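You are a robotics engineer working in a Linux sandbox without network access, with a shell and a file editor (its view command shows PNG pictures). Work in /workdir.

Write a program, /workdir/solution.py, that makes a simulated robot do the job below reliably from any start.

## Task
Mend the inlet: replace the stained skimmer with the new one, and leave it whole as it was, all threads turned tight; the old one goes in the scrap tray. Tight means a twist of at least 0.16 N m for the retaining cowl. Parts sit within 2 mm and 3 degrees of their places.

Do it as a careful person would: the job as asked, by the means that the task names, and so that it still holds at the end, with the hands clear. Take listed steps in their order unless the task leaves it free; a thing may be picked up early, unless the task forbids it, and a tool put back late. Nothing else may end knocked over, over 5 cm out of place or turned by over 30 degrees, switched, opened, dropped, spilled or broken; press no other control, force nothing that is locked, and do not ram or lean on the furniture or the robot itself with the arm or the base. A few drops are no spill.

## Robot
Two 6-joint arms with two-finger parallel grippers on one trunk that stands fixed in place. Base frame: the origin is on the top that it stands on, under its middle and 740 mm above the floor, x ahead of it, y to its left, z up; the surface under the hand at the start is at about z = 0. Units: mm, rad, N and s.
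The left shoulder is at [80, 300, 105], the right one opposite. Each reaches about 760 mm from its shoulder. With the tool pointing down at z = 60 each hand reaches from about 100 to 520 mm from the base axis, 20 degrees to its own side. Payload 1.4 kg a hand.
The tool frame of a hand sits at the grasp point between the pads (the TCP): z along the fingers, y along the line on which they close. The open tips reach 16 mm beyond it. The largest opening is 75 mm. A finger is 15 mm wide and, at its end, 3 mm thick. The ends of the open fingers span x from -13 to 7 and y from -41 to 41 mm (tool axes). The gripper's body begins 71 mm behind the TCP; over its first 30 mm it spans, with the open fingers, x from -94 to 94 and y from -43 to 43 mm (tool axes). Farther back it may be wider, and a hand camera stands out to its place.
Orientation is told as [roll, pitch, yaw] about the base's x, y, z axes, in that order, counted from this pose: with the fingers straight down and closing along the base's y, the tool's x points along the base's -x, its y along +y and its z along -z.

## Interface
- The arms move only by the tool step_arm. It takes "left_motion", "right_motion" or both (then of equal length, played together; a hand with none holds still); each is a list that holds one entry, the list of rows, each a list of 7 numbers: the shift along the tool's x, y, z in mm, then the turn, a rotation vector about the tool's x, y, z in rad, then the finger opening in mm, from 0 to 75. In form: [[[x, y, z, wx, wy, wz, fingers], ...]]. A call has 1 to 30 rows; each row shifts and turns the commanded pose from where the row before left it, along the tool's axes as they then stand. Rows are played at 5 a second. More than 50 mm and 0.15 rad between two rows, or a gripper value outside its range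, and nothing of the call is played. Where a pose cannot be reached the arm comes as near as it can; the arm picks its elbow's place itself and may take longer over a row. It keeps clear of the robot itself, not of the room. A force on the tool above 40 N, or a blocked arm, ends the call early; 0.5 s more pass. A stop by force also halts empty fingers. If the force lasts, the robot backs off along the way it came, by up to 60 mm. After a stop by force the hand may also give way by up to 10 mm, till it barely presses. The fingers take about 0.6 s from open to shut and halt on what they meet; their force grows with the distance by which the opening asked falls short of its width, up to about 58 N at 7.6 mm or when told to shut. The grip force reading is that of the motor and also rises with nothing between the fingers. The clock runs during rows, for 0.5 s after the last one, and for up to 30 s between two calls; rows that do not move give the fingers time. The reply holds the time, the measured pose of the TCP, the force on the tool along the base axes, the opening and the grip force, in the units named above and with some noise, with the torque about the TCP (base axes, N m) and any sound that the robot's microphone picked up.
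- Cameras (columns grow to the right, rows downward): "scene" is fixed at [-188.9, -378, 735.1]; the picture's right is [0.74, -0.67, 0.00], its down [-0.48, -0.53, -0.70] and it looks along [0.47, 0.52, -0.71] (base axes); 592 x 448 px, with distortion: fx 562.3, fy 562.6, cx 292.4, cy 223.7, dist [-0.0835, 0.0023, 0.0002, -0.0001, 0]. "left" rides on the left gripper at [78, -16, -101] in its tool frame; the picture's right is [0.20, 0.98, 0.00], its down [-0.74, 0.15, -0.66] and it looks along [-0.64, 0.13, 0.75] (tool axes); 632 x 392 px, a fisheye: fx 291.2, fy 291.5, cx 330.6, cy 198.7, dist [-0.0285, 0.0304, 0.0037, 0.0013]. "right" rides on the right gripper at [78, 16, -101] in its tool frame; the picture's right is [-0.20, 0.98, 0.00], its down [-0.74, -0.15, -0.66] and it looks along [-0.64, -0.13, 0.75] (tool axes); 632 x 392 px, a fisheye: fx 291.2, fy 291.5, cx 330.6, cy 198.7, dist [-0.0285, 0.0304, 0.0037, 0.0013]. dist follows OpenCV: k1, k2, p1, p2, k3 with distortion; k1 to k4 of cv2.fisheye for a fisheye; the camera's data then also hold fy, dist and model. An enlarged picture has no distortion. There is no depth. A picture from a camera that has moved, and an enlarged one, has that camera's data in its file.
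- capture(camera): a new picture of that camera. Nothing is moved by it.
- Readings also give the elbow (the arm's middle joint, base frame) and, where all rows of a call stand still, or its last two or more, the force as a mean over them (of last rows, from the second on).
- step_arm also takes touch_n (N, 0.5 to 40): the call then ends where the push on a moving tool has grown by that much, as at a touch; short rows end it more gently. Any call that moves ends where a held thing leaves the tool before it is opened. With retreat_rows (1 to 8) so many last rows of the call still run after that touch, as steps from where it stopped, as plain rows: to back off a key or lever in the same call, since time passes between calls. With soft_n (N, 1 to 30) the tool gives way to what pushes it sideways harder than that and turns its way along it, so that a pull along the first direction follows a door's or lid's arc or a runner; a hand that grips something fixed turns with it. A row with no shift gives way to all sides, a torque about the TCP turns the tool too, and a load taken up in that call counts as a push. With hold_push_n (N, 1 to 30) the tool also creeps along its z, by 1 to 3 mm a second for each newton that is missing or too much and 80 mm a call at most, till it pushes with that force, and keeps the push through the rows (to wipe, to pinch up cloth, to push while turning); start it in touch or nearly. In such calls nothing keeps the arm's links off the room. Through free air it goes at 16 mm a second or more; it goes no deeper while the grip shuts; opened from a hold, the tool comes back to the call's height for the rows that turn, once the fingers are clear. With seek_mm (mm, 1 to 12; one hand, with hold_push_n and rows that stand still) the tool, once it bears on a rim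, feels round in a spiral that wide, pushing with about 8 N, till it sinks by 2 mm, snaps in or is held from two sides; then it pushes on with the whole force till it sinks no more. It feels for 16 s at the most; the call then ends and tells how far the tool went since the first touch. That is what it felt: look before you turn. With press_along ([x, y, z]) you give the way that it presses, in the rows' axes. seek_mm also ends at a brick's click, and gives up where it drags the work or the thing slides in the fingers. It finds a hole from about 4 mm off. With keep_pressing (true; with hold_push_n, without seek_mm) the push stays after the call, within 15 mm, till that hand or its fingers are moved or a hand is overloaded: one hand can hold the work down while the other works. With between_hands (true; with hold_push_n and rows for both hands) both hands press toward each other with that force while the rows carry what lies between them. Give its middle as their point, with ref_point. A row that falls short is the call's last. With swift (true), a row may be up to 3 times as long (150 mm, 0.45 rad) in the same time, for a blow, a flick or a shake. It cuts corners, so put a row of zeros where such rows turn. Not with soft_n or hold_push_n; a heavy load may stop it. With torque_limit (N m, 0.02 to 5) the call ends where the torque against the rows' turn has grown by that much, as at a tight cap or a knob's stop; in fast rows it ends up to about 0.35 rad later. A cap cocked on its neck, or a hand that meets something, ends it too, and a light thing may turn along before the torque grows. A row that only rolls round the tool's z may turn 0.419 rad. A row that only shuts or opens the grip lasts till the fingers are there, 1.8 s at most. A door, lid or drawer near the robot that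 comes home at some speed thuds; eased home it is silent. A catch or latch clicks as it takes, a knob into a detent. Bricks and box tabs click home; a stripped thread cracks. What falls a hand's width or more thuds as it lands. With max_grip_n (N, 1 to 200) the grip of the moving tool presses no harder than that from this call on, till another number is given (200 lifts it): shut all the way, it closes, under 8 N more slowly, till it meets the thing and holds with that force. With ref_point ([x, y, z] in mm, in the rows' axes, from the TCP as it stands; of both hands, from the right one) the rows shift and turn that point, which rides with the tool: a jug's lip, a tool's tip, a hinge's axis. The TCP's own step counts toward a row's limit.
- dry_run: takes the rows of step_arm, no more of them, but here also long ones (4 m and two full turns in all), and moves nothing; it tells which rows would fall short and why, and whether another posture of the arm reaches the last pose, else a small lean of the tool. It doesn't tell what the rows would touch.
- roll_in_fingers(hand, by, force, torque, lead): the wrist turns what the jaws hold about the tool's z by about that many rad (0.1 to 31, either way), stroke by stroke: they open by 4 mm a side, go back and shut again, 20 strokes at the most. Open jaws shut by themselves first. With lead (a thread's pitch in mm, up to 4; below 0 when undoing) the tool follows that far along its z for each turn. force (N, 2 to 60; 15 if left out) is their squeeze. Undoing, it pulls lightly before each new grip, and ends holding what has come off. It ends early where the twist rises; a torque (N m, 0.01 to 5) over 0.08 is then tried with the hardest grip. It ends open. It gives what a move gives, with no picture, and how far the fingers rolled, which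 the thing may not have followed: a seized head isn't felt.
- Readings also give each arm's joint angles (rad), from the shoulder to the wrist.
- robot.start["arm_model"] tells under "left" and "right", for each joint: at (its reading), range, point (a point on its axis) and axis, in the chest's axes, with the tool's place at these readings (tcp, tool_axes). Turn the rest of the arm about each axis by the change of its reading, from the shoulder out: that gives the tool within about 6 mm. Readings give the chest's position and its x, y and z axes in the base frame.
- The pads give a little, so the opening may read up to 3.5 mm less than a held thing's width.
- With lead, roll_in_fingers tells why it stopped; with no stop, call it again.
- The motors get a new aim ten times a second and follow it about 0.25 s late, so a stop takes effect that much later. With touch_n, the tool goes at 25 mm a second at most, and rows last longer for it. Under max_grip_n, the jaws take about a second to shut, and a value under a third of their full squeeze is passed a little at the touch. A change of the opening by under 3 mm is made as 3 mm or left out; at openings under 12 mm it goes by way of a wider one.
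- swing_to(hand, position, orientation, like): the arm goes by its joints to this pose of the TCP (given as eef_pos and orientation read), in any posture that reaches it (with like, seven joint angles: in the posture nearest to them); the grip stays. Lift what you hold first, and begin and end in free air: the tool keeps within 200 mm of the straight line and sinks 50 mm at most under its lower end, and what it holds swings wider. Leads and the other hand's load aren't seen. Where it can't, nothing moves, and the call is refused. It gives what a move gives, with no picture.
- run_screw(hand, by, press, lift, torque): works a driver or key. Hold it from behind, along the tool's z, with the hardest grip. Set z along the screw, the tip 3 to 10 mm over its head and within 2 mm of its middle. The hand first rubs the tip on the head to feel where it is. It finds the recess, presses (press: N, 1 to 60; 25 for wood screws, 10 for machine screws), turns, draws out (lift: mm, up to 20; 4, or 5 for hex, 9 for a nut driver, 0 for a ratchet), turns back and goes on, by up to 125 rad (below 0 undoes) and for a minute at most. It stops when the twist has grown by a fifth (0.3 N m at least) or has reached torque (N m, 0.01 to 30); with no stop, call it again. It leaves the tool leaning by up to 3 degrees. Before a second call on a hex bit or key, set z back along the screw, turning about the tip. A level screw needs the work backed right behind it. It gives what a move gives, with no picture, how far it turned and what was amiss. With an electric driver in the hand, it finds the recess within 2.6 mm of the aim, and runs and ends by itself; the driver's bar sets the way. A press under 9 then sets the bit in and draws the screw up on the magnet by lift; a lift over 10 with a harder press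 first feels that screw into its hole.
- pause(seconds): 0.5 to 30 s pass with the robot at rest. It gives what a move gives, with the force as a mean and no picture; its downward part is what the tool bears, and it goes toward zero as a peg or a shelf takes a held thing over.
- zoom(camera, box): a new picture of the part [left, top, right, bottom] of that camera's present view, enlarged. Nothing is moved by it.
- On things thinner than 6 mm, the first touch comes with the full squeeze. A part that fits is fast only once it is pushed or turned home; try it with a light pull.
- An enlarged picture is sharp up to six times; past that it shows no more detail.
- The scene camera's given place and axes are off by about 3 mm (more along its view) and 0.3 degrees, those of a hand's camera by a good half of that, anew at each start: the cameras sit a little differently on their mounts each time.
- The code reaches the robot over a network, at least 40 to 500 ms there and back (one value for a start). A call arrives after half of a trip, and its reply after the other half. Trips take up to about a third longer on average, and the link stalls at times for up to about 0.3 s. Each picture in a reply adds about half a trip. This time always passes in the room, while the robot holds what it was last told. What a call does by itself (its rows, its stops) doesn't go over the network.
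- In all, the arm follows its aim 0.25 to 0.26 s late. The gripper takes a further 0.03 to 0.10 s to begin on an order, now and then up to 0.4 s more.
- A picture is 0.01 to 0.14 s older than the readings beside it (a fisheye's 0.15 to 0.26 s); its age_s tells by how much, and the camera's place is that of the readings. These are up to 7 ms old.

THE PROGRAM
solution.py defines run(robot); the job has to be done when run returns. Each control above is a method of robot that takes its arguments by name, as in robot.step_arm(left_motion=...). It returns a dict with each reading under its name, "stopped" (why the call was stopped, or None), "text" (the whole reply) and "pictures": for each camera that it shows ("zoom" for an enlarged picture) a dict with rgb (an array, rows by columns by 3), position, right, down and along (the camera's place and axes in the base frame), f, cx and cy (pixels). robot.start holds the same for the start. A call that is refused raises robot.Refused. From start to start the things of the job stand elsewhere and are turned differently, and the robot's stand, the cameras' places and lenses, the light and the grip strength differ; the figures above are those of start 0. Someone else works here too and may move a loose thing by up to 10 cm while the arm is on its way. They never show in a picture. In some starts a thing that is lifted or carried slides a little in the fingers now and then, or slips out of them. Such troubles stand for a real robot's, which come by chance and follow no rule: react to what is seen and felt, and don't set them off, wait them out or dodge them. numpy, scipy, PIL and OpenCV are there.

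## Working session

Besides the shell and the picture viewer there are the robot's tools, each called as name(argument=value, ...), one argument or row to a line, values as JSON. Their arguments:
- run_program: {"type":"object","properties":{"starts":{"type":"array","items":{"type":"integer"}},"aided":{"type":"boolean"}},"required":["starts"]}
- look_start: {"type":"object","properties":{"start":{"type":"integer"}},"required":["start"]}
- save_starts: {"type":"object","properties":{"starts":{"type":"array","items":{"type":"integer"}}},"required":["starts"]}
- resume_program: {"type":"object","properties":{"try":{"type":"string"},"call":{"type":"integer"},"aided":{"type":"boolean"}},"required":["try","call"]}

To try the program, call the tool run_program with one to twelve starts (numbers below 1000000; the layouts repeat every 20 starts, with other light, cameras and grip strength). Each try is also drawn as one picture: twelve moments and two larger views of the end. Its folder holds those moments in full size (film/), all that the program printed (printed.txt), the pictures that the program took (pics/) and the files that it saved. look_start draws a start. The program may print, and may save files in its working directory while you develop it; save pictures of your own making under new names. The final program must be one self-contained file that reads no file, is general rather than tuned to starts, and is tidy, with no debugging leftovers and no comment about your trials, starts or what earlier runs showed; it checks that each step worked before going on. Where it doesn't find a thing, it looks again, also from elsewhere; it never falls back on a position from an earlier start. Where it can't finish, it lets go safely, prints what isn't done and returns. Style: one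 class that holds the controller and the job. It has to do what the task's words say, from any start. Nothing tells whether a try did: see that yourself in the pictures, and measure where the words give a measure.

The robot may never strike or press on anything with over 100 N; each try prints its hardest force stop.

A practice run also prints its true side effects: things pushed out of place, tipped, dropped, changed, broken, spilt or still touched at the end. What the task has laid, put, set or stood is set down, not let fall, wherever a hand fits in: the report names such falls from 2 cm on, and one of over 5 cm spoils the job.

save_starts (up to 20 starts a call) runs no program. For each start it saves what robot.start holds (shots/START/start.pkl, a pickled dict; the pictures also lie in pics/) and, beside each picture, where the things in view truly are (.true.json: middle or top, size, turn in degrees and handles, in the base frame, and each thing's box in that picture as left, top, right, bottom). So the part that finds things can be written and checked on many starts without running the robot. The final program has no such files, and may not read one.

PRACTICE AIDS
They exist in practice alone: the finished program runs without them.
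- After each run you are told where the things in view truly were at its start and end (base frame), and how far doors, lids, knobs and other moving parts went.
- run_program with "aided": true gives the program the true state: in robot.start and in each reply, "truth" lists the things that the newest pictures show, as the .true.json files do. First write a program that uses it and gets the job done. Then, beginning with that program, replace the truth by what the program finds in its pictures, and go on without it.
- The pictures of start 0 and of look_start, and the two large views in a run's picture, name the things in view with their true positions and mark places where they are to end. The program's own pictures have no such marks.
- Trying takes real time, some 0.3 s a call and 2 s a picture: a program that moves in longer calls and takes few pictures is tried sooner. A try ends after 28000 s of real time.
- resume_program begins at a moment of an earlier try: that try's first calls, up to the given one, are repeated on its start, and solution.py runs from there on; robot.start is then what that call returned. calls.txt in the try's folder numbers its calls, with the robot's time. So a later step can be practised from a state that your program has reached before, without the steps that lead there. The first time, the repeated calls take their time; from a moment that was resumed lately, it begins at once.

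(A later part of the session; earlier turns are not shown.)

```bash
cd /workdir/dev; sed -n 420,880p core5.py
```

```text
    return sorted((polish(view, piece, pose, 1.8) for pose in rough + [pose @ flip for pose in rough[:2]]), key=lambda item: -item[0])


def colour(view, name, pose, piece):
    """The median of each picture layer over the faces that show of one of a part's pieces."""
    pose = inverse(view["eye"]) @ pose
    index = pixel_index(view, project(view, carry(pose, faces_of(name, inverse(pose)[:3, 3], piece)[:, :3])))
    index = index[view["free"].ravel()[index] > 0]
    return np.median(view["layers"].reshape(3, -1)[:, index], axis=1) if len(index) else np.full(3, np.nan)


class InletJob:
    def __init__(self, robot):
        self.robot = robot
        self.state = dict(robot.start)
        self.lens = dict(robot.start["pictures"])
        self.chest = np.array(robot.start["chest position"], float)
        self.arm = {hand: {key: np.array(robot.start["arm_model"][hand][key], float)
                           for key in ("at", "range", "point", "axis", "tcp", "tool_axes")} for hand in SIDE}
        self.mount = {hand: inverse(self.reading(hand)) @ camera_pose(self.lens[hand]) for hand in SIDE}
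        self.errors = {hand: np.zeros(len(ARM_SPREAD)) for hand in SIDE}
        self.opening = {hand: 75.0 for hand in SIDE}
        self.touch = {hand: 12.0 for hand in SIDE}
        self.wrist_reserve = 0.04
        self.poses = {}
        self.built = {name: PARTS[name]["seat"] for name in (OLD, UPPER, COWL)}
        self.held = {}
        self.hand_at = {}
        self.unscrewed = 0.0

    # ---- the arms as they truly stand

    def reading(self, hand):
        pose = frame(self.state[hand + "_eef_pos"])
        pose[:3, :3] = Rotation.from_euler("xyz", self.state[hand + "_orientation"]).as_matrix() @ DOWN
        return pose

    def chain(self, hand, angles):
        """The tool's pose at these joint angles, with each joint's axis and a point on it."""
        arm, pose, axes, points = self.arm[hand], frame(self.chest), [], []
        for joint, angle in zip(JOINTS, angles):
            axis, point = unit(arm["axis"][joint]), arm["point"][joint]
            axes.append(pose[:3, :3] @ axis)
            points.append(carry(pose, point))
            link = frame(turn=axis * (angle - arm["at"][joint]))
            link[:3, 3] = point - link[:3, :3] @ point
            pose = pose @ link
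        tool = frame(arm["tcp"])
        tool[:3, :3] = unit(arm["tool_axes"]).T
        return pose @ tool, np.array(axes), np.array(points)

    def true_pose(self, hand, angles, errors):
        tool, axes, points = self.chain(hand, angles)
        masses = np.array([1.2, 1.0, 0.7, 0.9])
        centres = np.array([(points[1] + points[2]) / 2, (points[2] + points[3]) / 2, points[4], points[5] + 60 * tool[:3, 2]])
        angles = angles + errors[:6]
        for joint in (1, 2, 3):
            moment = masses[joint - 1:] @ (centres[joint - 1:] - points[joint])
            angles[joint] += errors[5 + joint] * np.cross(moment, -9.81e-3 * UP) @ axes[joint]
        return moved(self.chain(hand, angles)[0], [*errors[15:], 0])

    def solve(self, hand, goal, angles=None, as_read=False):
        """Joint angles for a pose and their least room to a limit. At the wrist's limit the tool leans instead."""
        arm = self.arm[hand]
        low, high = arm["range"][JOINTS].T
        highest = np.inf if as_read else high[WRIST] - self.wrist_reserve
        if angles is None:
            angles = np.r_[self.bearing(hand, goal[:3, 3]) * arm["axis"][0, 2], arm["at"][JOINTS[1:5]], 0.0]
        for _ in range(40):
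            tool, axes, points = self.chain(hand, angles)
            miss = gap(tool if as_read else self.true_pose(hand, angles, self.errors[hand]), goal) * np.repeat([1, 200], 3)
            slope = np.vstack([np.cross(axes, tool[:3, 3] - points).T, 200 * axes.T])
            step = np.linalg.solve(slope.T @ slope + np.eye(6), slope.T @ miss)
            if angles[WRIST] + step[WRIST] > highest:
                miss -= slope[:, WRIST] * (highest - angles[WRIST])
                slope[:3, WRIST] = 0
                step = np.linalg.solve(slope.T @ slope + np.eye(6), slope.T @ miss)
                step[WRIST] = highest - angles[WRIST]
            angles = angles + step / max(1.0, np.abs(step).max() / 0.35)
            if np.abs(step).max() < 2e-4:
                return angles, np.delete(np.minimum(angles - low, high - angles), WRIST).min()
        return angles, -1.0

    def bearing(self, hand, place):
        way = place - self.chest - self.arm[hand]["point"][0]
        return np.arctan2(way[1], way[0])

    def angles(self, hand):
        rounded = np.array(self.state[hand + "_joint angles"], float)[JOINTS]
        return self.solve(hand, self.reading(hand), rounded, as_read=True)[0]

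    def tool(self, hand):
        return self.true_pose(hand, self.angles(hand), self.errors[hand])

    def camera(self, hand, errors):
        return self.mount[hand] @ frame(errors[9:12], errors[12:15])

    def yaw(self, hand, pose):
        """A pose's yaw, counted so that it has no jump within the hand's range."""
        middle = -0.85 * SIDE[hand]
        return middle + wrap(heading(pose) - middle)

    # ---- what is where

    def where(self, name):
        if name in self.built:
            return self.poses[BLOCK] @ frame(UP * self.built[name])
        if name in self.held:
            hand, grip = self.held[name]
            return self.tool(hand) @ grip
        return self.poses[name]

    def load(self, hand):
        return next((name for name, (holder, _) in self.held.items() if holder == hand), None)

    def over_inlet(self, place):
        return np.linalg.norm(place[:2] - self.poses[BLOCK][:2, 3]) < 10

    def resting_place(self, name, place):
        """Where a part's foot comes to rest if it goes down from a place."""
        if self.over_inlet(place):
            return self.poses[BLOCK][:3, 3] + UP * (PARTS[name]["seat"] + THREAD_LENGTH * (name == COWL))
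        return np.array([*place[:2], self.ground(place)])

    def beneath(self, place):
        """The name of the block or tray that lies under a place, if any."""
        for name, half in ((BLOCK, (50, 50)), (SPARES, (62, 52)), (SCRAP, (62, 52))):
            if name in self.poses and (np.abs(carry(inverse(self.poses[name]), [*place[:2], 0])[:2]) < half).all():
                return name
        return None

    def ground(self, place):
        return {BLOCK: BLOCK_TOP, SPARES: TRAY_FLOOR, SCRAP: TRAY_FLOOR, None: 0.0}[self.beneath(place)]

    def obstacles(self, but=None, inside=None):
        """Upright prisms, each a pose, the half sides of a rectangle, a radius round that, and the height of the top.

        A tray counts as solid, but for the one that the fingers are to work inside: there all beyond its walls does.
        """
        block = self.poses[BLOCK]
        prisms = [(block, (50, 50), 0, BLOCK_TOP)] + [(block, (0, 0), radius, top) for radius, top in BOSS_TIERS]
        for name in (*self.built, *self.poses):
            if name in PARTS and name != but and name not in self.held:
                pose = self.where(name)
                prisms += [(pose, (0, 0), radius, pose[2, 3] + top) for radius, top in PARTS[name]["tiers"]]
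            elif name in (SPARES, SCRAP):
                walls = ((82, 0, (20, 92)), (-82, 0, (20, 92)), (0, 72, (102, 20)), (0, -72, (102, 20)))
                prisms += [(self.poses[name] @ frame([x, y, 0]), half, 0, TRAY_RIM)
                           for x, y, half in (walls if name == inside else [(0, 0, (65, 55))])]
        return prisms

    def hull(self, hand, opening, laden=True):
        """Points on the outside of the gripper and of what it holds, in tool axes."""
        finger = FINGER + [0, opening / 2, 0]
        points = [finger, finger * [1, -1, 1], GRIPPER_BODY]
        for name, (holder, grip) in self.held.items():
            if holder == hand and laden:
                points += [carry(grip, ring(share * PARTS[name]["tiers"][0][0], 0, 16)[:, :3]) for share in (0.4, 1)]
        return np.vstack(points)

    @staticmethod
    def distances(points, prisms):
        """How far each point is beside each prism, and how far above its top."""
        beside, above = [], []
        for pose, half, radius, top in prisms:
            out = np.abs(carry(inverse(pose), points)[:, :2]) - half
            beside.append(np.linalg.norm(np.maximum(out, 0), axis=1) + np.minimum(out.max(1), 0) - radius)
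            above.append(points[:, 2] - top)
        return np.array(beside), np.array(above)

    def clearance(self, points, but=None, inside=None):
        trunk = [(frame(), (0, 0), 52, 70), (frame(), (0, 0), 35, 1000)]
        return np.maximum(*self.distances(points, self.obstacles(but, inside) + trunk)).min()

    def choose_yaw(self, hand, places, name=None, wish=None, square_to=None, slant=(0, 0, 0)):
        """The yaw with the most room for the hand, open round a part, at these places, and its merit in mm of clearance."""
        wish = self.yaw(hand, self.tool(hand)) if wish is None else wish
        hull, rated = self.hull(hand, PARTS[name]["opening"] if name else 75.0, laden=name not in self.held), []
        yaws = self.bearing(hand, places[0]) + steps(1.75, 0.175)
        if square_to is not None:
            yaws = np.unique(np.round((yaws - square_to) / (np.pi / 6))) * np.pi / 6 + square_to
        for yaw in yaws:
            poses = [moved(upright(place, yaw), 0, slant) for place in places]
            merit = min(14.0, *(self.clearance(carry(pose, hull), name, self.beneath(pose[:3, 3])) for pose in poses))
            for pose in poses:
                angles, room = self.solve(hand, pose)
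                askew = tilt(inverse(pose) @ self.true_pose(hand, angles, self.errors[hand]))
                merit -= 100 * max(0.0, 0.15 - room) + 60 * askew + 20 * abs(pose[2, 1])
            rated.append((merit - abs(yaw - wish), yaw, merit))
        return max(rated)[1:]

    # ---- moving

    def call(self, name, **arguments):
        reply = getattr(self.robot, name)(**arguments)
        self.state.update(reply)
        return reply

    def play(self, hand, rows, **options):
        """Plays rows and tells whether all were played."""
        for first in range(0, len(rows), 30):
            reply = self.call("step_arm", **{hand + "_motion": [rows[first:first + 30]]}, **options)
            self.mind_load(hand)
            if "out of reach" in reply["text"]:
                self.wrist_reserve = min(0.16, self.wrist_reserve + 0.03)
            if reply["stopped"] or "out of reach" in reply["text"]:
                return False
        return True

    def mind_load(self, hand):
        """Notices when the grip on a part has gone slack or the part has left the fingers."""
        name = self.load(hand)
        if name is None:
            return
        slack = self.state[hand + "_grip_force"] < 5
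        if slack:
            self.call("step_arm", **{hand + "_motion": [self.still(hand, 10)]})
        if self.state[hand + "_width"] < 2 * PARTS[name]["tiers"][0][0] - 12:
            if name not in self.built:
                self.poses[name] = frame(self.resting_place(name, self.where(name)[:3, 3]))
            del self.held[name]
            raise RuntimeError(f"the {name} slipped out of the fingers")
        if slack:
            raise RuntimeError(f"the grip on the {name} went slack")

    def still(self, hand, count):
        return [[0.0] * 6 + [self.opening[hand]]] * count

    def rows_through(self, hand, poses):
        rows, angles, last = [], self.angles(hand), self.reading(hand)
        for goal in poses:
            angles, room = self.solve(hand, goal, angles)
            if room < 0:
                raise RuntimeError(f"the {hand} hand cannot reach {np.round(goal[:3, 3])}")
            pose = self.chain(hand, angles)[0]
            step = gap(np.eye(4), inverse(last) @ pose)
            count = int(max(np.linalg.norm(step[:3]) / 48, np.linalg.norm(step[3:]) / 0.148)) + 1
            rows += [[*map(float, step / count), self.opening[hand]]] * count
            last = pose
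        return rows

    def between(self, hand, start, goal, pace):
        """Poses on the straight way to a goal, at most pace apart."""
        swing = self.yaw(hand, goal) - self.yaw(hand, start)
        way = gap(start, moved(goal, 0, -UP * swing))
        count = int(max(np.linalg.norm(way[:3]) / pace, np.hypot(swing, np.linalg.norm(way[3:])) / 0.13)) + 1
        return [moved(moved(start, way[:3] * share, way[3:] * share), 0, UP * swing * share)
                for share in np.arange(1, count + 1) / count]

    def rows_to(self, hand, goal, pace):
        return self.rows_through(hand, self.between(hand, self.tool(hand), goal, pace))

    def advance(self, hand, goal, pace):
        """Goes straight toward a pose. Slow moves, which are those near things, stop at a touch."""
        guard = {"touch_n": self.touch[hand]} if pace < 9 else {}
        for _ in range(3):
            if self.play(hand, self.rows_to(hand, goal, pace) + self.still(hand, 1), **guard):
                return
            if self.state["stopped"]:
                break
        raise RuntimeError(f"the {hand} hand does not get to {np.round(goal[:3, 3])}")

    def move(self, hand, goal, pace=20.0, within=None):
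        """Goes straight to a pose, and then corrects for the joints' friction till it is within so many mm."""
        before = np.array(self.state[hand + "_force"])
        self.advance(hand, goal, pace)
        goal = self.true_pose(hand, self.solve(hand, goal, self.angles(hand))[0], self.errors[hand])
        for _ in range(5 if within else 0):
            miss = gap(self.tool(hand), goal)
            if np.linalg.norm(miss[:3]) < within and np.linalg.norm(miss[3:]) < 0.012 * within + 0.004:
                break
            if (before - self.state[hand + "_force"]) @ unit(miss[:3]) > self.touch[hand]:
                raise RuntimeError(f"something is in the way of the {hand} hand")
            self.advance(hand, moved(self.tool(hand), 0.8 * miss[:3], 0.8 * miss[3:]), pace)

    def safe_height(self, hand, pose, margin):
        points = carry(pose, self.hull(hand, max(self.opening[hand], self.state[hand + "_width"])))
        beside, above = self.distances(points, self.obstacles())
        return pose[2, 3] + margin - min(points[:, 2].min(), above[beside < margin].min(initial=np.inf))

    def travel(self, hand, goal, within=None):
        """Goes up, over what is in the way and down to a pose. A held part is kept low."""
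        margin, pace, floor = (7.0, 10.0, 0.0) if self.load(hand) else (10.0, 20.0, 90.0)
        for _ in range(3):
            start = self.tool(hand)
            poses = [start] + self.between(hand, start, goal, pace)
            heights = np.array([max(floor, self.safe_height(hand, pose, margin)) for pose in poses])
            heights[[0, -1]] = np.maximum(heights[[0, -1]], [start[2, 3], goal[2, 3]])
            heights = np.minimum(np.maximum.accumulate(heights), np.maximum.accumulate(heights[::-1])[::-1])
            order = np.arange(len(poses))
            heights = (heights - 0.8 * pace * np.abs(order - order[:, None])).max(1)
            poses = [moved(pose, UP * (height - pose[2, 3])) for pose, height in zip(poses, heights)]
            if heights[0] > start[2, 3] + 2:
                self.move(hand, poses[0], 0.6 * pace, 2.0)
            if self.play(hand, self.rows_through(hand, poses[1:]) + self.still(hand, 1)):
                break
        else:
            raise RuntimeError(f"the {hand} hand does not get to {np.round(goal[:3, 3])}")
        if within or heights[-1] > goal[2, 3] + 1:
            self.move(hand, goal, 0.6 * pace, within)

    def grip(self, hand, opening, force=200.0):
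        self.opening[hand] = float(opening)
        self.play(hand, self.still(hand, 6 if opening == 0 else 4), max_grip_n=float(force))

    def rest(self, hand):
        goal = upright([self.poses[BLOCK][0, 3] - 30, 300 * SIDE[hand], 130], 0.0)
        if np.linalg.norm(gap(self.tool(hand), goal)[:3]) > 15:
            self.travel(hand, goal)

    # ---- seeing

    def view(self, hand, points=None):
        """A picture of a hand's camera, enlarged round the points if any are given. The gripper is masked."""
        camera = self.camera(hand, self.errors[hand])
        eye = self.tool(hand) @ camera
        if points is None:
            picture = self.call("capture", camera=hand)["pictures"][hand]
        else:
            pixels = project(self.lens[hand], carry(inverse(eye), points))
            size = np.array(self.lens[hand]["rgb"].shape[1::-1])
            low = np.clip(pixels.min(0), 0, size - 60)
            high = np.clip(pixels.max(0), low + 60, size)
            picture = self.call("zoom", camera=hand, box=[float(edge) for edge in (*low, *high)])["pictures"]["zoom"]
        view = as_view(picture, eye)
        finger = np.vstack([FINGER, FINGER + [0, 1, 1.7]]) + [0, self.state[hand + "_width"] / 2, 0]
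        for piece in (finger, finger * [1, -1, 1], grid([7], steps(64, 16), [-64, -101])):
            pixels = project(view, carry(inverse(camera), piece))
            cv2.fillConvexPoly(view["free"], cv2.convexHull(np.clip(pixels, -3000, 3000).astype(np.int32)), 0)
        return view

    def model(self, view, name):
        """A function that gives the edges of a thing that show in a view if it has a certain pose."""
        carried = [(self.where(part)[:3, 3], part) for part in self.held if part != name and part not in self.built]

        def edges(pose):
            eye = carry(inverse(pose), view["eye"][:3, 3])
            curve = edges_of(name, eye)
            hiding = [(carry(inverse(pose), foot), part) for foot, part in carried]
            if name == BLOCK:
                hiding += [(UP * height, part) for part, height in self.built.items()]
            for foot, part in hiding:
                for radius, top in PARTS[part]["tiers"]:
                    curve = curve[~behind_cylinder(eye, curve[:, :3], foot, radius + 2, top + 2)]
            return curve if len(curve) else edges_of(name, eye)
        return edges

    @staticmethod
    def stained(view, pose):
        """Tells a brown skimmer from a bright one."""
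        points = np.vstack([ring(17, 9, 24), ring(12, 13, 24)])[:, :3]
        index = pixel_index(view, project(view, carry(inverse(view["eye"]) @ pose, points)))
        return np.median(view["layers"][BLUE].ravel()[index]) < -0.33

    def fit(self, view, name, guess, reach, spread, swing=0.0, axis=UP):
        """A thing's pose in a view and its covariance, or None if it is not near the guess."""
        pose, on_edge, covariance = spot(view, self.model(view, name), guess, reach, 0.6 if name in PARTS else 2.5, spread, swing, axis)
        if name in (OLD, NEW) and self.stained(view, pose) != (name == OLD):
            return None, None
        share, count = (0.45, 30) if name in PARTS else (0.6, 20) if name == BLOCK else (0.65, 45) if name == SPARES else (0.75, 30)
        return (pose, covariance) if on_edge.mean() > share and on_edge.sum() >= count else (None, None)

    def scan(self, view, name, centre, reach):
        """Likely poses of a thing anywhere within reach of a place, the best first."""
        grain, period = {BLOCK: (3.5, np.pi / 2), SPARES: (6.0, np.pi), SCRAP: (6.0, np.pi)}.get(name, (1.6, 0.01))
        tile = 15 * grain
        places = grid(steps(reach, tile), steps(reach, tile), [0]) + [*centre[:2], 0]
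        poses = [frame(place + UP * (self.ground(place) if name in PARTS else 0), UP * yaw)
                 for place in places for yaw in np.arange(0, period, grain / 28)]
        shifts = grid(steps(7 * grain, grain), steps(7 * grain, grain), [0])
        found = []
        for score, pose in sweep(view, self.model(view, name), poses, shifts, grain):
            taken = [other for other in found if abs(wrap(heading(pose) - heading(other), period)) < 0.35]
            taken += [self.poses[BLOCK]] if name in (SPARES, SCRAP) else []
            if score > 0.2 and all(np.linalg.norm(pose[:2, 3] - other[:2, 3]) > 15 * grain for other in taken):
                found.append(pose)
        return found[:4]

    @staticmethod
    def surroundings(name, pose, reach):
        """Points round a thing that a picture of it should take in."""
        radius, top = (PARTS[name]["tiers"][0][0], PARTS[name]["tiers"][-1][1]) if name in PARTS else \
            (68, BLOCK_TOP) if name == BLOCK else (82, TRAY_RIM)
        return carry(pose, np.vstack([ring(radius + reach, height, 12)[:, :3] for height in (0, top)]))

    def observe(self, hand, name, guess=None, reach=8.0, leaning=False):
        """Looks closely at where a thing should stand, or lean on something, and notes its pose if it is there."""
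        name = BLOCK if name in self.built else name
        guess = self.where(name) if guess is None else guess
        view = self.view(hand, self.surroundings(name, guess, reach))
        if name not in PARTS:
            pose, _ = self.fit(view, name, guess, reach, [3, 3, 2.5, 0.002, 0.002, 0.05], swing=0.15)
        elif leaning:
            pose = self.fit_leaning(view, name, guess, reach)
        else:
            pose, _ = self.fit(view, name, guess, reach, [2, 2, 2, *[0.01 + tilt(guess) / 8] * 2, 1e-4])
        if pose is None or abs(pose[2, 3] - guess[2, 3]) > (20 if leaning else 9):
            return False
        self.poses[name] = moved(frame(pose[:3, 3], UP * heading(pose)), 0, lean(pose) * (tilt(pose) > 0.06))
        return True

    def fit_leaning(self, view, name, guess, reach):
        """The pose of a part whose middle is within reach of that of a guess, however it is tilted by up to 35 degrees."""
        middle = frame(UP * PARTS[name]["tiers"][0][1] * 0.75)
        turns = [turn for turn in grid(steps(0.6, 0.1), steps(0.6, 0.1), [0]) if np.linalg.norm(turn) < 0.62]
        poses = [frame(guess[:3, 3] + 5 * UP) @ middle @ frame(turn=turn) @ inverse(middle) for turn in turns]
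        shifts = grid(steps(reach, 0.8), steps(reach, 0.8), [0]) @ view["eye"][:3, :3].T
        for _, pose in sweep(view, self.model(view, name), poses, shifts, 0.8)[:4]:
            pose, _ = self.fit(view, name, pose, 2.0, [2, 2, 4, 0.08, 0.08, 1e-4])
            if pose is not None:
                return pose
        return None

    def search_here(self, hand, name, centre, reach):
        guesses = self.scan(self.view(hand), name, centre, reach)
        if name not in PARTS:
            return any(self.observe(hand, name, guess, 12.0) for guess in guesses)
        if np.linalg.norm(centre[:2] - self.poses[BLOCK][:2, 3]) < 40:
            guesses.insert(0, frame(self.resting_place(name, self.poses[BLOCK][:3, 3])))
        return any(self.observe(hand, name, guess, 8.0, leaning) for leaning in (False, True) for guess in guesses)

    def find(self, hand, name, near=None, reach=130.0):
        """Makes sure of where a thing is: first where it was, then round there, then from other places."""
        name = BLOCK if name in self.built else name
        if name in self.poses and self.observe(hand, name, reach=12.0):
            return
        centre = (self.where(name) if near is None else near)[:3, 3]
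        if self.tool(hand)[2, 3] > 85 and np.linalg.norm((self.tool(hand)[:3, 3] - centre)[:2]) < 80 and self.search_here(hand, name, centre, reach):
            return
        for x, y in ((0, 0), (-50, 70), (-50, -70), (-110, 0), (20, 50), (20, -50)):
            place = np.array([np.clip(centre[0] + x, 165, self.poses[BLOCK][0, 3] + 20), centre[1] + y, 100 if self.load(hand) else 135])
            yaw, merit = self.choose_yaw(hand, [place], wish=0.0)
            if merit > -15:
                self.opening[hand] = 0.0 if self.load(hand) else 75.0
                self.travel(hand, upright(place, yaw))
                if self.search_here(hand, name, centre, reach):
                    return
        raise RuntimeError(f"the {name} is not to be seen standing anywhere")

    def measure_grip(self, name):
        """Measures how a part sits in the fingers now. Tells whether that is still as they took it."""
        hand, guess = self.held[name][0], self.where(name)
        view = self.view(hand, self.surroundings(name, guess, 8.0))
        for reach, swing in ((4.0, 0.06), (14.0, 0.45)):
            pose, _ = self.fit(view, name, guess, reach, [2, 2, 2, 0.01, 0.05, 1e-4], swing, axis=(0, 1, 0))
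            if pose is not None:
                grip = inverse(self.tool(hand)) @ pose
                self.held[name] = (hand, grip)
                return np.abs(grip[:3, 3] - UP * PARTS[name]["grasp"]).max() < 4.5 and tilt(grip) < 0.09
        return False

    def check_grip(self, name):
        if not self.measure_grip(name):
            raise RuntimeError(f"the {name} has slid in the fingers")
        return self.where(name)

    def on_block(self, hand, name, guess):
        """A part's pose relative to the block, or None if it is not near the guess."""
        self.find(hand, BLOCK)
        guess = self.poses[BLOCK] @ guess
        view = self.view(hand, self.surroundings(name, guess, 8.0))
```

```bash
cd /workdir/dev; sed -n 880,1348p core5.py
```

```text
        view = self.view(hand, self.surroundings(name, guess, 8.0))
        for reach, swing in ((5.0, 0.0), (10.0, 0.2)):
            pose, _ = self.fit(view, name, guess, reach, [2, 2, 2, 0.06, 0.06, 1e-4], swing, inverse(guess)[:3, :3] @ view["eye"][:3, 0])
            if pose is not None:
                return inverse(self.poses[BLOCK]) @ pose
        return None

    # ---- finding the inlet and learning the arms' errors

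    def find_camera_mount(self, hand):
        """Corrects the camera's place on its hand by the outline of the fingers."""
        half = FINGER_OUTLINE + [0, self.state[hand + "_width"] / 2, 0]
        pieces = ((0, 1, 12, 0.1), (1, 2, 3, 0.2), (3, 4, 5, 0.2), (4, 5, 14, 0.1))
        finger = np.vstack([line(half[a], half[b], count, margin, (LIGHT, -1, 1)) for a, b, count, margin in pieces])
        curve = np.vstack([finger, finger * [1, -1, 1, 1, -1, 1, 1, -1, 1]])
        view = as_view(self.lens[hand], self.mount[hand])
        view["layers"][LIGHT] = view["rgb"][..., 1] / 100.0
        shifts = grid(steps(5, 0.5), steps(5, 0.5), [0]) @ self.mount[hand][:3, :3].T
        pose = sweep(view, lambda _: curve, [np.eye(4)], shifts, 0.8)[0][1]
        pose, on_edge, _ = fit_edges(view, curve, pose, np.array([3.0] * 3 + [1e-5] * 3), (5, 3, 3))
        if on_edge.mean() > 0.6:
            self.mount[hand] = inverse(pose) @ self.mount[hand]

    def find_inlet(self):
        """Finds the block with its cowl in the scene picture. Both arms are then made to agree with this place."""
        for _ in range(3):
            picture = self.call("capture", camera="scene")["pictures"]["scene"]
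            view = as_view(picture, camera_pose(picture))
            block, cowl = self.model(view, BLOCK), self.model(view, COWL)
            seat = frame(UP * self.built[COWL])

            def inlet(pose):
                return np.vstack([block(pose)[::2], cowl(pose @ seat)[::2] + np.r_[seat[:3, 3], np.zeros(6)]])

            poses = [frame([x, y, 0], UP * yaw) for x, y in grid(np.arange(150, 440, 45.0), steps(225, 45.0)) for yaw in steps(0.7, 0.175)]
            score, pose = sweep(view, inlet, poses, grid(steps(21, 3.0), steps(21, 3.0), [0]), 3.0)[0]
            if score > 0.45:
                self.poses[BLOCK] = pose
                return
        raise RuntimeError("the inlet is not to be seen")

    def sight(self, hand, reach):
        """The block's pose before the camera and its covariance, however wrong the arm's readings are."""
        guess = self.poses[BLOCK]
        view = self.view(hand, self.surroundings(BLOCK, guess, reach))
        pose, covariance = self.fit(view, BLOCK, guess, reach, [10, 10, 7, 0.06, 0.06, 0.06], swing=0.15)
        return None if pose is None else (self.angles(hand), inverse(view["eye"]) @ pose, covariance)

    def learn(self, hand, sightings):
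        """Fits the arm's errors and the block's heading to sightings. Gives the worst miss in standard deviations."""
        noise = np.diag([0.6] * 3 + [0.0025] * 3) ** 2
        weights = [np.linalg.cholesky(np.linalg.inv(noise + 4 * covariance)).T for _, _, covariance in sightings]

        def block(v):
            return frame([*self.poses[BLOCK][:2, 3], 0], UP * (heading(self.poses[BLOCK]) + v[-1]))

        def misses(v):
            errors = v[:-1] * ARM_SPREAD
            seen = [self.true_pose(hand, angles, errors) @ self.camera(hand, errors) @ pose for angles, pose, _ in sightings]
            return np.concatenate([weight @ gap(np.eye(4), inverse(pose) @ block(v)) for weight, pose in zip(weights, seen)] + [v])

        fit = least_squares(misses, np.r_[self.errors[hand] / ARM_SPREAD, 0], max_nfev=8)
        self.errors[hand], self.poses[BLOCK] = fit.x[:-1] * ARM_SPREAD, block(fit.x)
        return np.abs(fit.fun[:6 * len(sightings)]).max()

    def calibrate(self, hand):
        for _ in range(3):
            sightings, worst = [], 0.0
            for x, y, z, yaw in STATIONS:
                place = self.poses[BLOCK][:3, 3] * [1, 1, 0] + [x, y * SIDE[hand], z]
                place[0] = max(place[0], 165.0)
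                self.travel(hand, upright(place, yaw * SIDE[hand]))
                self.touch[hand] = float(np.clip(10 + 2 * np.linalg.norm(self.state[hand + "_force"]), self.touch[hand], 35))
                sighting = self.sight(hand, 12.0 if sightings else 35.0)
                if sighting is None:
                    for guess in self.scan(self.view(hand), BLOCK, self.poses[BLOCK][:3, 3], 150.0):
                        before, self.poses[BLOCK] = self.poses[BLOCK], guess
                        sighting = self.sight(hand, 12.0)
                        if sighting:
                            sightings = []
                            break
                        self.poses[BLOCK] = before
                if sighting:
                    sightings.append(sighting)
                    worst = self.learn(hand, sightings)
            if len(sightings) >= len(STATIONS) - 1 and worst < 5:
                return
        raise RuntimeError(f"the {hand} hand gets no steady view of the block")

    def survey(self, hand):
        """Learns an arm's errors and finds out which tray stands on its side."""
        for each in SIDE:
            self.rest(each)
        self.calibrate(hand)
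        for tray in (SCRAP, SPARES):
            if tray not in self.hand_at:
                with suppress(RuntimeError):
                    self.find(hand, tray, moved(self.poses[BLOCK], [-10, 175 * SIDE[hand], 0]))
                    self.hand_at[tray] = hand
                    return
        raise RuntimeError(f"no tray is to be seen on the {hand}")

    # ---- taking and placing

    def straddle(self, hand, name, yaw=None):
        """Brings the open fingers down on either side of a part, along its axis, looking at it all the way."""
        part = PARTS[name]
        low, high = part["grasp"], part["tiers"][-1][1] + TIPS + 12

        def above(height):
            pose = self.where(name)
            return frame(pose[:3, 3], lean(pose)) @ upright(UP * height, turn)

        for _ in range(5):
            if name == NEW:
                self.find(hand, SPARES)
                self.find(hand, NEW, None if NEW in self.poses else self.poses[SPARES])
            first, turn = self.where(name), yaw
            self.opening[hand] = part["opening"]
            if yaw is None:
                guide = UPPER if name == UPPER else self.beneath(first[:3, 3])
                square_to = heading(self.where(guide)) if guide and tilt(first) < 0.06 else None
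                turn = self.choose_yaw(hand, carry(first, [UP * low, UP * (low + 25)]), name, None, square_to, lean(first))[0]
            self.travel(hand, above(high))
            self.find(hand, name)
            for height, within in ((low + 13, 1.3), (low, 1.0)):
                change = gap(first, self.where(name))
                if np.linalg.norm(change[:3]) > 10 or np.linalg.norm(change[3:5]) > 0.1:
                    break
                self.move(hand, above(height), 8.0, within)
                if not self.observe(hand, name, reach=5.0):
                    break
            else:
                if np.linalg.norm(gap(self.tool(hand), above(low))[:3]) > 1.3:
                    self.move(hand, above(low), 4.0, 1.0)
                return
        raise RuntimeError(f"the fingers do not get round the {name}")

    def clasp(self, hand, name, force=200.0):
        self.grip(hand, 0, force)
        if not -5 < self.state[hand + "_width"] - 2 * PARTS[name]["tiers"][0][0] < 0.3:
            self.grip(hand, PARTS[name]["opening"])
            raise RuntimeError(f"the fingers did not shut on the {name}")
        tool, pose = self.tool(hand), self.where(name)
        self.held[name] = (hand, inverse(tool) @ frame(pose[:3, 3], lean(pose)) @ frame(turn=UP * heading(tool)))

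    def release(self, name):
        hand = self.held[name][0]
        self.poses[name] = frame(self.where(name)[:3, 3], UP * heading(self.where(name)))
        del self.held[name]
        self.grip(hand, PARTS[name]["opening"])
        if name in self.built:
            del self.poses[name]

    def holding(self, name, foot, yaw):
        """The tool's pose that puts a held part upright with its foot at a place."""
        return frame(foot, UP * yaw) @ inverse(self.held[name][1])

    def spacer_held(self, hand):
        """Tells whether the white ring's lower edge shows where the lifted stack has its foot."""
        pose = self.where(UPPER)
        view = self.view(hand, self.surroundings(UPPER, pose, 8.0))
        arc = ring(19, 0, 120)[:, :3]
        arc = arc[arc[:, :2] @ unit(carry(inverse(pose), view["eye"][:3, 3])[:2]) > 13]
        pixels = project(view, carry(inverse(view["eye"]) @ pose, [arc - 1.8 * UP, arc + 2.5 * UP]))
        below, above = view["layers"][LIGHT].ravel()[pixel_index(view, pixels)].mean(1)
        return above - below > 0.3

    def raise_off(self, name):
        """Lifts a held part straight off what it stands on."""
        hand, foot = self.held[name][0], self.where(name)[:3, 3]
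        yaw = self.yaw(hand, self.tool(hand))
        self.built.pop(name, None)
        self.poses.pop(name, None)
        if tilt(self.where(name)) > 0.06:
            rise = UP * (2 + PARTS[name]["tiers"][0][0] * np.sin(tilt(self.where(name))))
            self.move(hand, moved(self.tool(hand), rise), 3.0)
            foot = foot + rise
        self.move(hand, self.holding(name, foot + 5.5 * UP, yaw), 1.5, 1.3)
        self.check_grip(name)
        if name == UPPER and not self.spacer_held(hand):
            self.put_down(name)
            self.poses[name] = moved(self.poses[name], 0, 0.2 * UP)
            raise RuntimeError("the spacer ring stayed behind")
        rise = self.safe_height(hand, self.holding(name, foot, yaw), 7.0) - self.holding(name, foot, yaw)[2, 3]
        for height in np.linspace(5.5, rise, int(np.ceil(max(0, rise - 9) / 25)) + 1)[1:]:
            self.move(hand, self.holding(name, foot + height * UP, yaw), 4.0, 1.5)
            self.check_grip(name)

    def pick(self, hand, name):
        if name not in self.held:
            self.straddle(hand, name)
            self.clasp(hand, name)
            self.raise_off(name)

    def touch_down(self, name, foot, yaw, press):
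        hand = self.held[name][0]
        self.play(hand, self.rows_to(hand, self.holding(name, foot - 2 * UP, yaw), 0.8), touch_n=5.0)
        self.play(hand, self.still(hand, 6), hold_push_n=press)

    def set_down(self, name, foot):
        """Stands a held part on the table or in a tray."""
        hand = self.held[name][0]
        yaw = self.choose_yaw(hand, [foot + UP * PARTS[name]["grasp"]], name)[0]
        self.travel(hand, self.holding(name, foot + 12 * UP, yaw))
        self.measure_grip(name)
        self.move(hand, self.holding(name, foot + 5 * UP, yaw), 3.0, 1.5)
        for _ in range(3):
            self.touch_down(name, foot, yaw, 5.0)
            if self.where(name)[2, 3] < foot[2] + 4.5:
                break
        else:
            raise RuntimeError(f"something is in the way of the {name}")
        self.release(name)
        standing = self.observe(hand, name)
        self.withdraw(hand, name)
        if not standing:
            self.find(hand, name)

    def put_down(self, name):
        """Lets go of a part in the safest way: where it is, if it is low or over the inlet, or else at a free place."""
        hand, place = self.held[name][0], self.where(name)[:3, 3]
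        if name in self.built:
            return self.release(name)
        foot, yaw = self.resting_place(name, place), self.yaw(hand, self.tool(hand))
        if place[2] - foot[2] > 14:
            if not self.over_inlet(place):
                return self.set_down(name, self.free_place(hand, name))
            self.move(hand, self.holding(name, [*foot[:2], place[2]], yaw), 3.0, 1.0)
        for _ in range(3):
            self.touch_down(name, foot, yaw, 5.0)
            if self.where(name)[2, 3] < foot[2] + 4.5:
                break
        self.release(name)
        self.poses[name] = moved(self.poses[name], foot - self.poses[name][:3, 3])

    def withdraw(self, hand, name):
        tool, foot = self.tool(hand), self.where(name)[:3, 3]
        self.move(hand, upright([*tool[:2, 3], foot[2] + PARTS[name]["tiers"][0][1] + TIPS + 8], self.yaw(hand, tool)), 8.0)

    def free_place(self, hand, name):
        """A place on the near side of the block where a part and the open hand have room."""
        block, radius = self.poses[BLOCK][:3, 3], PARTS[name]["tiers"][0][0]
        first = 125.0 if name == COWL else 100.0
        toward = np.arctan2(-block[1], -block[0])
        rated = []
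        for distance, angle in grid(first + np.arange(0, 61, 15.0), toward + steps(1.2, 0.15)):
            foot = np.array([block[0] + distance * np.cos(angle), block[1] + distance * np.sin(angle), 0.0])
            room = self.clearance(ring(radius, 0, 12, foot[:2])[:, :3] - 100 * UP, name)
            wish = -0.5 if name == COWL else 0.2
            rated.append((min(room, 45.0) - 0.2 * distance - 12 * abs(angle - toward - wish), tuple(foot)))
        for _, foot in sorted(rated, reverse=True)[:12]:
            if self.choose_yaw(hand, [foot + UP * PARTS[name]["grasp"]], name)[1] > 9:
                return np.array(foot)
        raise RuntimeError(f"there is no free place for the {name}")

    def put_aside(self, hand, name):
        self.pick(hand, name)
        self.set_down(name, self.free_place(hand, name))

    def seat(self, name, height, yaw=None):
        """Lowers a held part over what is built and presses it onto its seat, which is at this height."""
        hand = self.held[name][0]
        top = max([BOSS_TIERS[-1][1]] + [level + PARTS[part]["tiers"][-1][1] for part, level in self.built.items()])
        if yaw is None:
            axis = self.poses[BLOCK][:3, 3]
            yaw = self.choose_yaw(hand, [axis + UP * (level + PARTS[name]["grasp"]) for level in (height, top + 7)], name)[0]
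        for _ in range(4):
            axis = self.poses[BLOCK][:3, 3]
            self.travel(hand, self.holding(name, axis + UP * (top + 7), yaw))
            self.find(hand, BLOCK)
            if np.linalg.norm(self.poses[BLOCK][:2, 3] - axis[:2]) < 15:
                break
        levels = [level for level in (top + 4, top - 13, top - 35) if level > height + 10] + [height + 7, height + 5]
        for level in levels:
            self.check_grip(name)
            goal = self.holding(name, self.poses[BLOCK][:3, 3] + UP * level, yaw)
            self.move(hand, goal, 3.0, 0.6 if level < height + 6 else 1.0)
            self.observe(hand, BLOCK, reach=5.0)
        foot = self.poses[BLOCK][:3, 3] + UP * height
        self.check_grip(name)
        self.touch_down(name, foot, yaw, 8.0)
        for attempt in range(3):
            self.observe(hand, BLOCK, reach=5.0)
            foot = self.poses[BLOCK][:3, 3] + UP * height
            if abs(self.check_grip(name)[2, 3] - foot[2] + 1.5) < 3.3:
                return
            self.play(hand, self.still(hand, 8), hold_push_n=10.0, **({"seek_mm": 4.0} if attempt else {}))
        raise RuntimeError(f"the {name} does not go down onto its seat")

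    def fit_part(self, hand, name):
        self.pick(hand, name)
        seat = frame(UP * PARTS[name]["seat"])
        self.seat(name, seat[2, 3])
        self.release(name)
        pose = self.on_block(hand, name, seat)
        seated = pose is not None and np.linalg.norm(pose[:3, 3] - seat[:3, 3]) < 2.2 and tilt(pose) < 0.04
        if seated:
            del self.poses[name]
            self.built[name] = seat[2, 3]
        self.withdraw(hand, name)
        if not seated:
            raise RuntimeError(f"the {name} does not sit in its place")

    def scrap_skimmer(self, hand):
        self.pick(hand, OLD)
        for _ in range(4):
            middle = self.poses[SCRAP][:3, 3] * [1, 1, 0]
            yaw = self.choose_yaw(hand, [middle + UP * (TRAY_FLOOR + PARTS[OLD]["grasp"])], OLD, wish=0.0)[0]
            self.travel(hand, self.holding(OLD, middle + 40 * UP, yaw))
            self.find(hand, SCRAP)
            if np.linalg.norm(self.poses[SCRAP][:2, 3] - middle[:2]) < 20:
                break
        self.set_down(OLD, self.poses[SCRAP][:3, 3] + UP * TRAY_FLOOR)
        self.find(hand, SCRAP)
        if (np.abs((inverse(self.poses[SCRAP]) @ self.poses[OLD])[:2, 3]) > [45, 35]).any():
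            raise RuntimeError(f"the {OLD} is not in the {SCRAP}")

    # ---- the cowl's thread

    def stroke_ends(self, hand):
        bearing = self.bearing(hand, self.poses[BLOCK][:3, 3])
        return bearing - 1.72, bearing + 1.72

    def turn_cowl(self, angle, pace, **options):
        """Turns the held cowl about the inlet's axis, following the thread. Gives the angle that the hand turned."""
        hand, foot = self.held[COWL][0], self.where(COWL)[:3, 3]
        start = self.yaw(hand, self.tool(hand))
        turns = np.linspace(0, angle, int(abs(angle) / pace) + 2)[1:]
        poses = [self.holding(COWL, foot + UP * THREAD_PITCH * turn / (2 * np.pi), start + turn) for turn in turns]
        self.play(hand, self.rows_through(hand, poses) + self.still(hand, 1), **options)
        return self.yaw(hand, self.tool(hand)) - start

    def regrip_cowl(self, hand, yaw, force=200.0):
        if COWL in self.held:
            self.release(COWL)
        self.move(hand, upright(self.where(COWL)[:3, 3] + UP * PARTS[COWL]["grasp"], yaw), 10.0)
        self.find(hand, BLOCK)
        self.move(hand, upright(self.where(COWL)[:3, 3] + UP * PARTS[COWL]["grasp"], yaw), 10.0, 1.2)
        self.clasp(hand, COWL, force)

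    def cowl_rise(self, hand):
        """Measures how far the cowl stands above its seat."""
        pose = self.on_block(hand, COWL, frame(UP * self.built[COWL]))
        if pose is None:
            raise RuntimeError(f"the {COWL} is not to be seen on the block")
        self.built[COWL] = pose[2, 3]
        return pose[2, 3] - PARTS[COWL]["seat"]

    def unscrew_cowl(self, hand):
        """Turns the cowl till its thread has run out and it follows a light lift."""
        self.straddle(hand, COWL, self.stroke_ends(hand)[0])
        for number in range(12):
            start, end = self.stroke_ends(hand)
            if number:
                self.regrip_cowl(hand, start)
            else:
                self.clasp(hand, COWL)
            self.unscrewed += self.turn_cowl(end - start, 0.13)
            if self.unscrewed > 2 * np.pi * THREAD_LENGTH / THREAD_PITCH + 0.5:
                tool = self.tool(hand)
                self.move(hand, moved(tool, 4 * UP), 0.8, 1.2)
                if self.cowl_rise(hand) > THREAD_LENGTH + 1.5:
                    del self.built[COWL]
                    self.check_grip(COWL)
                    self.raise_off(COWL)
                    return
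                self.move(hand, tool, 0.8, 1.0)
            self.cowl_rise(hand)
        raise RuntimeError(f"the {COWL} does not come off")

    def screw_cowl(self, hand):
        if COWL in self.built:
            self.straddle(hand, COWL, self.stroke_ends(hand)[1])
            self.clasp(hand, COWL, TURNING_GRIP)
        else:
            self.pick(hand, COWL)
            self.seat(COWL, PARTS[COWL]["seat"] + THREAD_LENGTH, self.stroke_ends(hand)[1])
            self.built[COWL] = self.where(COWL)[2, 3] - self.poses[BLOCK][2, 3]
        for number in range(12):
            end, start = self.stroke_ends(hand)
            if number:
                self.regrip_cowl(hand, start, TURNING_GRIP if number < 7 else 200.0)
            stopped = self.turn_cowl(end - start, 0.08, torque_limit=0.25) > end - start + 0.06
            if self.cowl_rise(hand) < 1.2 and (stopped or number >= 7) and self.tighten_cowl(hand):
                self.release(COWL)
                self.withdraw(hand, COWL)
                return
        raise RuntimeError(f"the {COWL} does not get tight")

    def tighten_cowl(self, hand):
        """Turns on in small steps till the twist is well over what is asked, or begins to carry the block along."""
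        self.regrip_cowl(hand, self.stroke_ends(hand)[1] - 1.0)
        before = None
        for _ in range(24):
            self.play(hand, [[0.0, 0.0, 0.0, 0.0, 0.0, 0.03, 0.0]] + self.still(hand, 1))
            self.find(hand, BLOCK)
            before = heading(self.poses[BLOCK]) if before is None else before
            twist, dragged = self.state[hand + "_torque"][2], wrap(before - heading(self.poses[BLOCK]))
            if twist > 0.55 or twist > 0.25 and dragged > 0.015:
                return True
        return False

    # ---- the job

    def remove_cowl(self):
        if COWL in self.built:
            self.unscrew_cowl(self.hand_at[SPARES])
        self.put_aside(self.hand_at[SPARES], COWL)

    def remove_skimmer(self):
        self.rest(self.hand_at[SPARES])
        self.scrap_skimmer(self.hand_at[SCRAP])

    def fit_skimmer(self):
        hand = self.hand_at[SPARES]
        self.rest(self.hand_at[SCRAP])
        if NEW not in self.poses and NEW not in self.held:
            self.travel(hand, upright(self.poses[SPARES][:3, 3] * [1, 1, 0] + [-20, 0, 110], 0.0))
        self.fit_part(hand, NEW)

    def insist(self, step):
        """Does a step, with further tries after trouble. A part that has slid is first put down, to be taken anew."""
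        for tries_left in (4, 3, 2, 1, 0):
            try:
                for name in list(self.held):
                    if name in self.built or not self.measure_grip(name):
                        self.put_down(name)
                return step()
            except RuntimeError as trouble:
                if not tries_left:
                    raise
                print(f"Trying again: {trouble}.")

    def let_go(self):
        for name in list(self.held) * 2:
            with suppress(RuntimeError, self.robot.Refused):
                if name in self.held:
                    self.put_down(name)
        for hand in SIDE:
            with suppress(RuntimeError, self.robot.Refused):
                if BLOCK in self.poses and not self.load(hand):
                    self.rest(hand)

    def mend(self):
        plan = [("find the inlet", self.find_inlet),
                ("look round with the right hand", lambda: self.survey("right")),
                ("look round with the left hand", lambda: self.survey("left")),
                ("take the cowl off", self.remove_cowl),
                ("take the rings and cones off", lambda: self.put_aside(self.hand_at[SPARES], UPPER)),
                ("put the stained skimmer in the scrap tray", self.remove_skimmer),
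                ("fit the new skimmer", self.fit_skimmer),
                ("fit the rings and cones", lambda: self.fit_part(self.hand_at[SPARES], UPPER)),
                ("screw the cowl on tight", lambda: self.screw_cowl(self.hand_at[SPARES]))]
        for hand in SIDE:
            self.find_camera_mount(hand)
        try:
            while plan:
                self.insist(plan[0][1])
                plan.pop(0)
        except (RuntimeError, self.robot.Refused) as trouble:
            print(f"Stopped: {trouble}. Not done: {'; '.join(words for words, _ in plan)}.")
        self.let_go()
        if not plan:
            print("The inlet is mended.")


def run(robot):
    InletJob(robot).mend()
```

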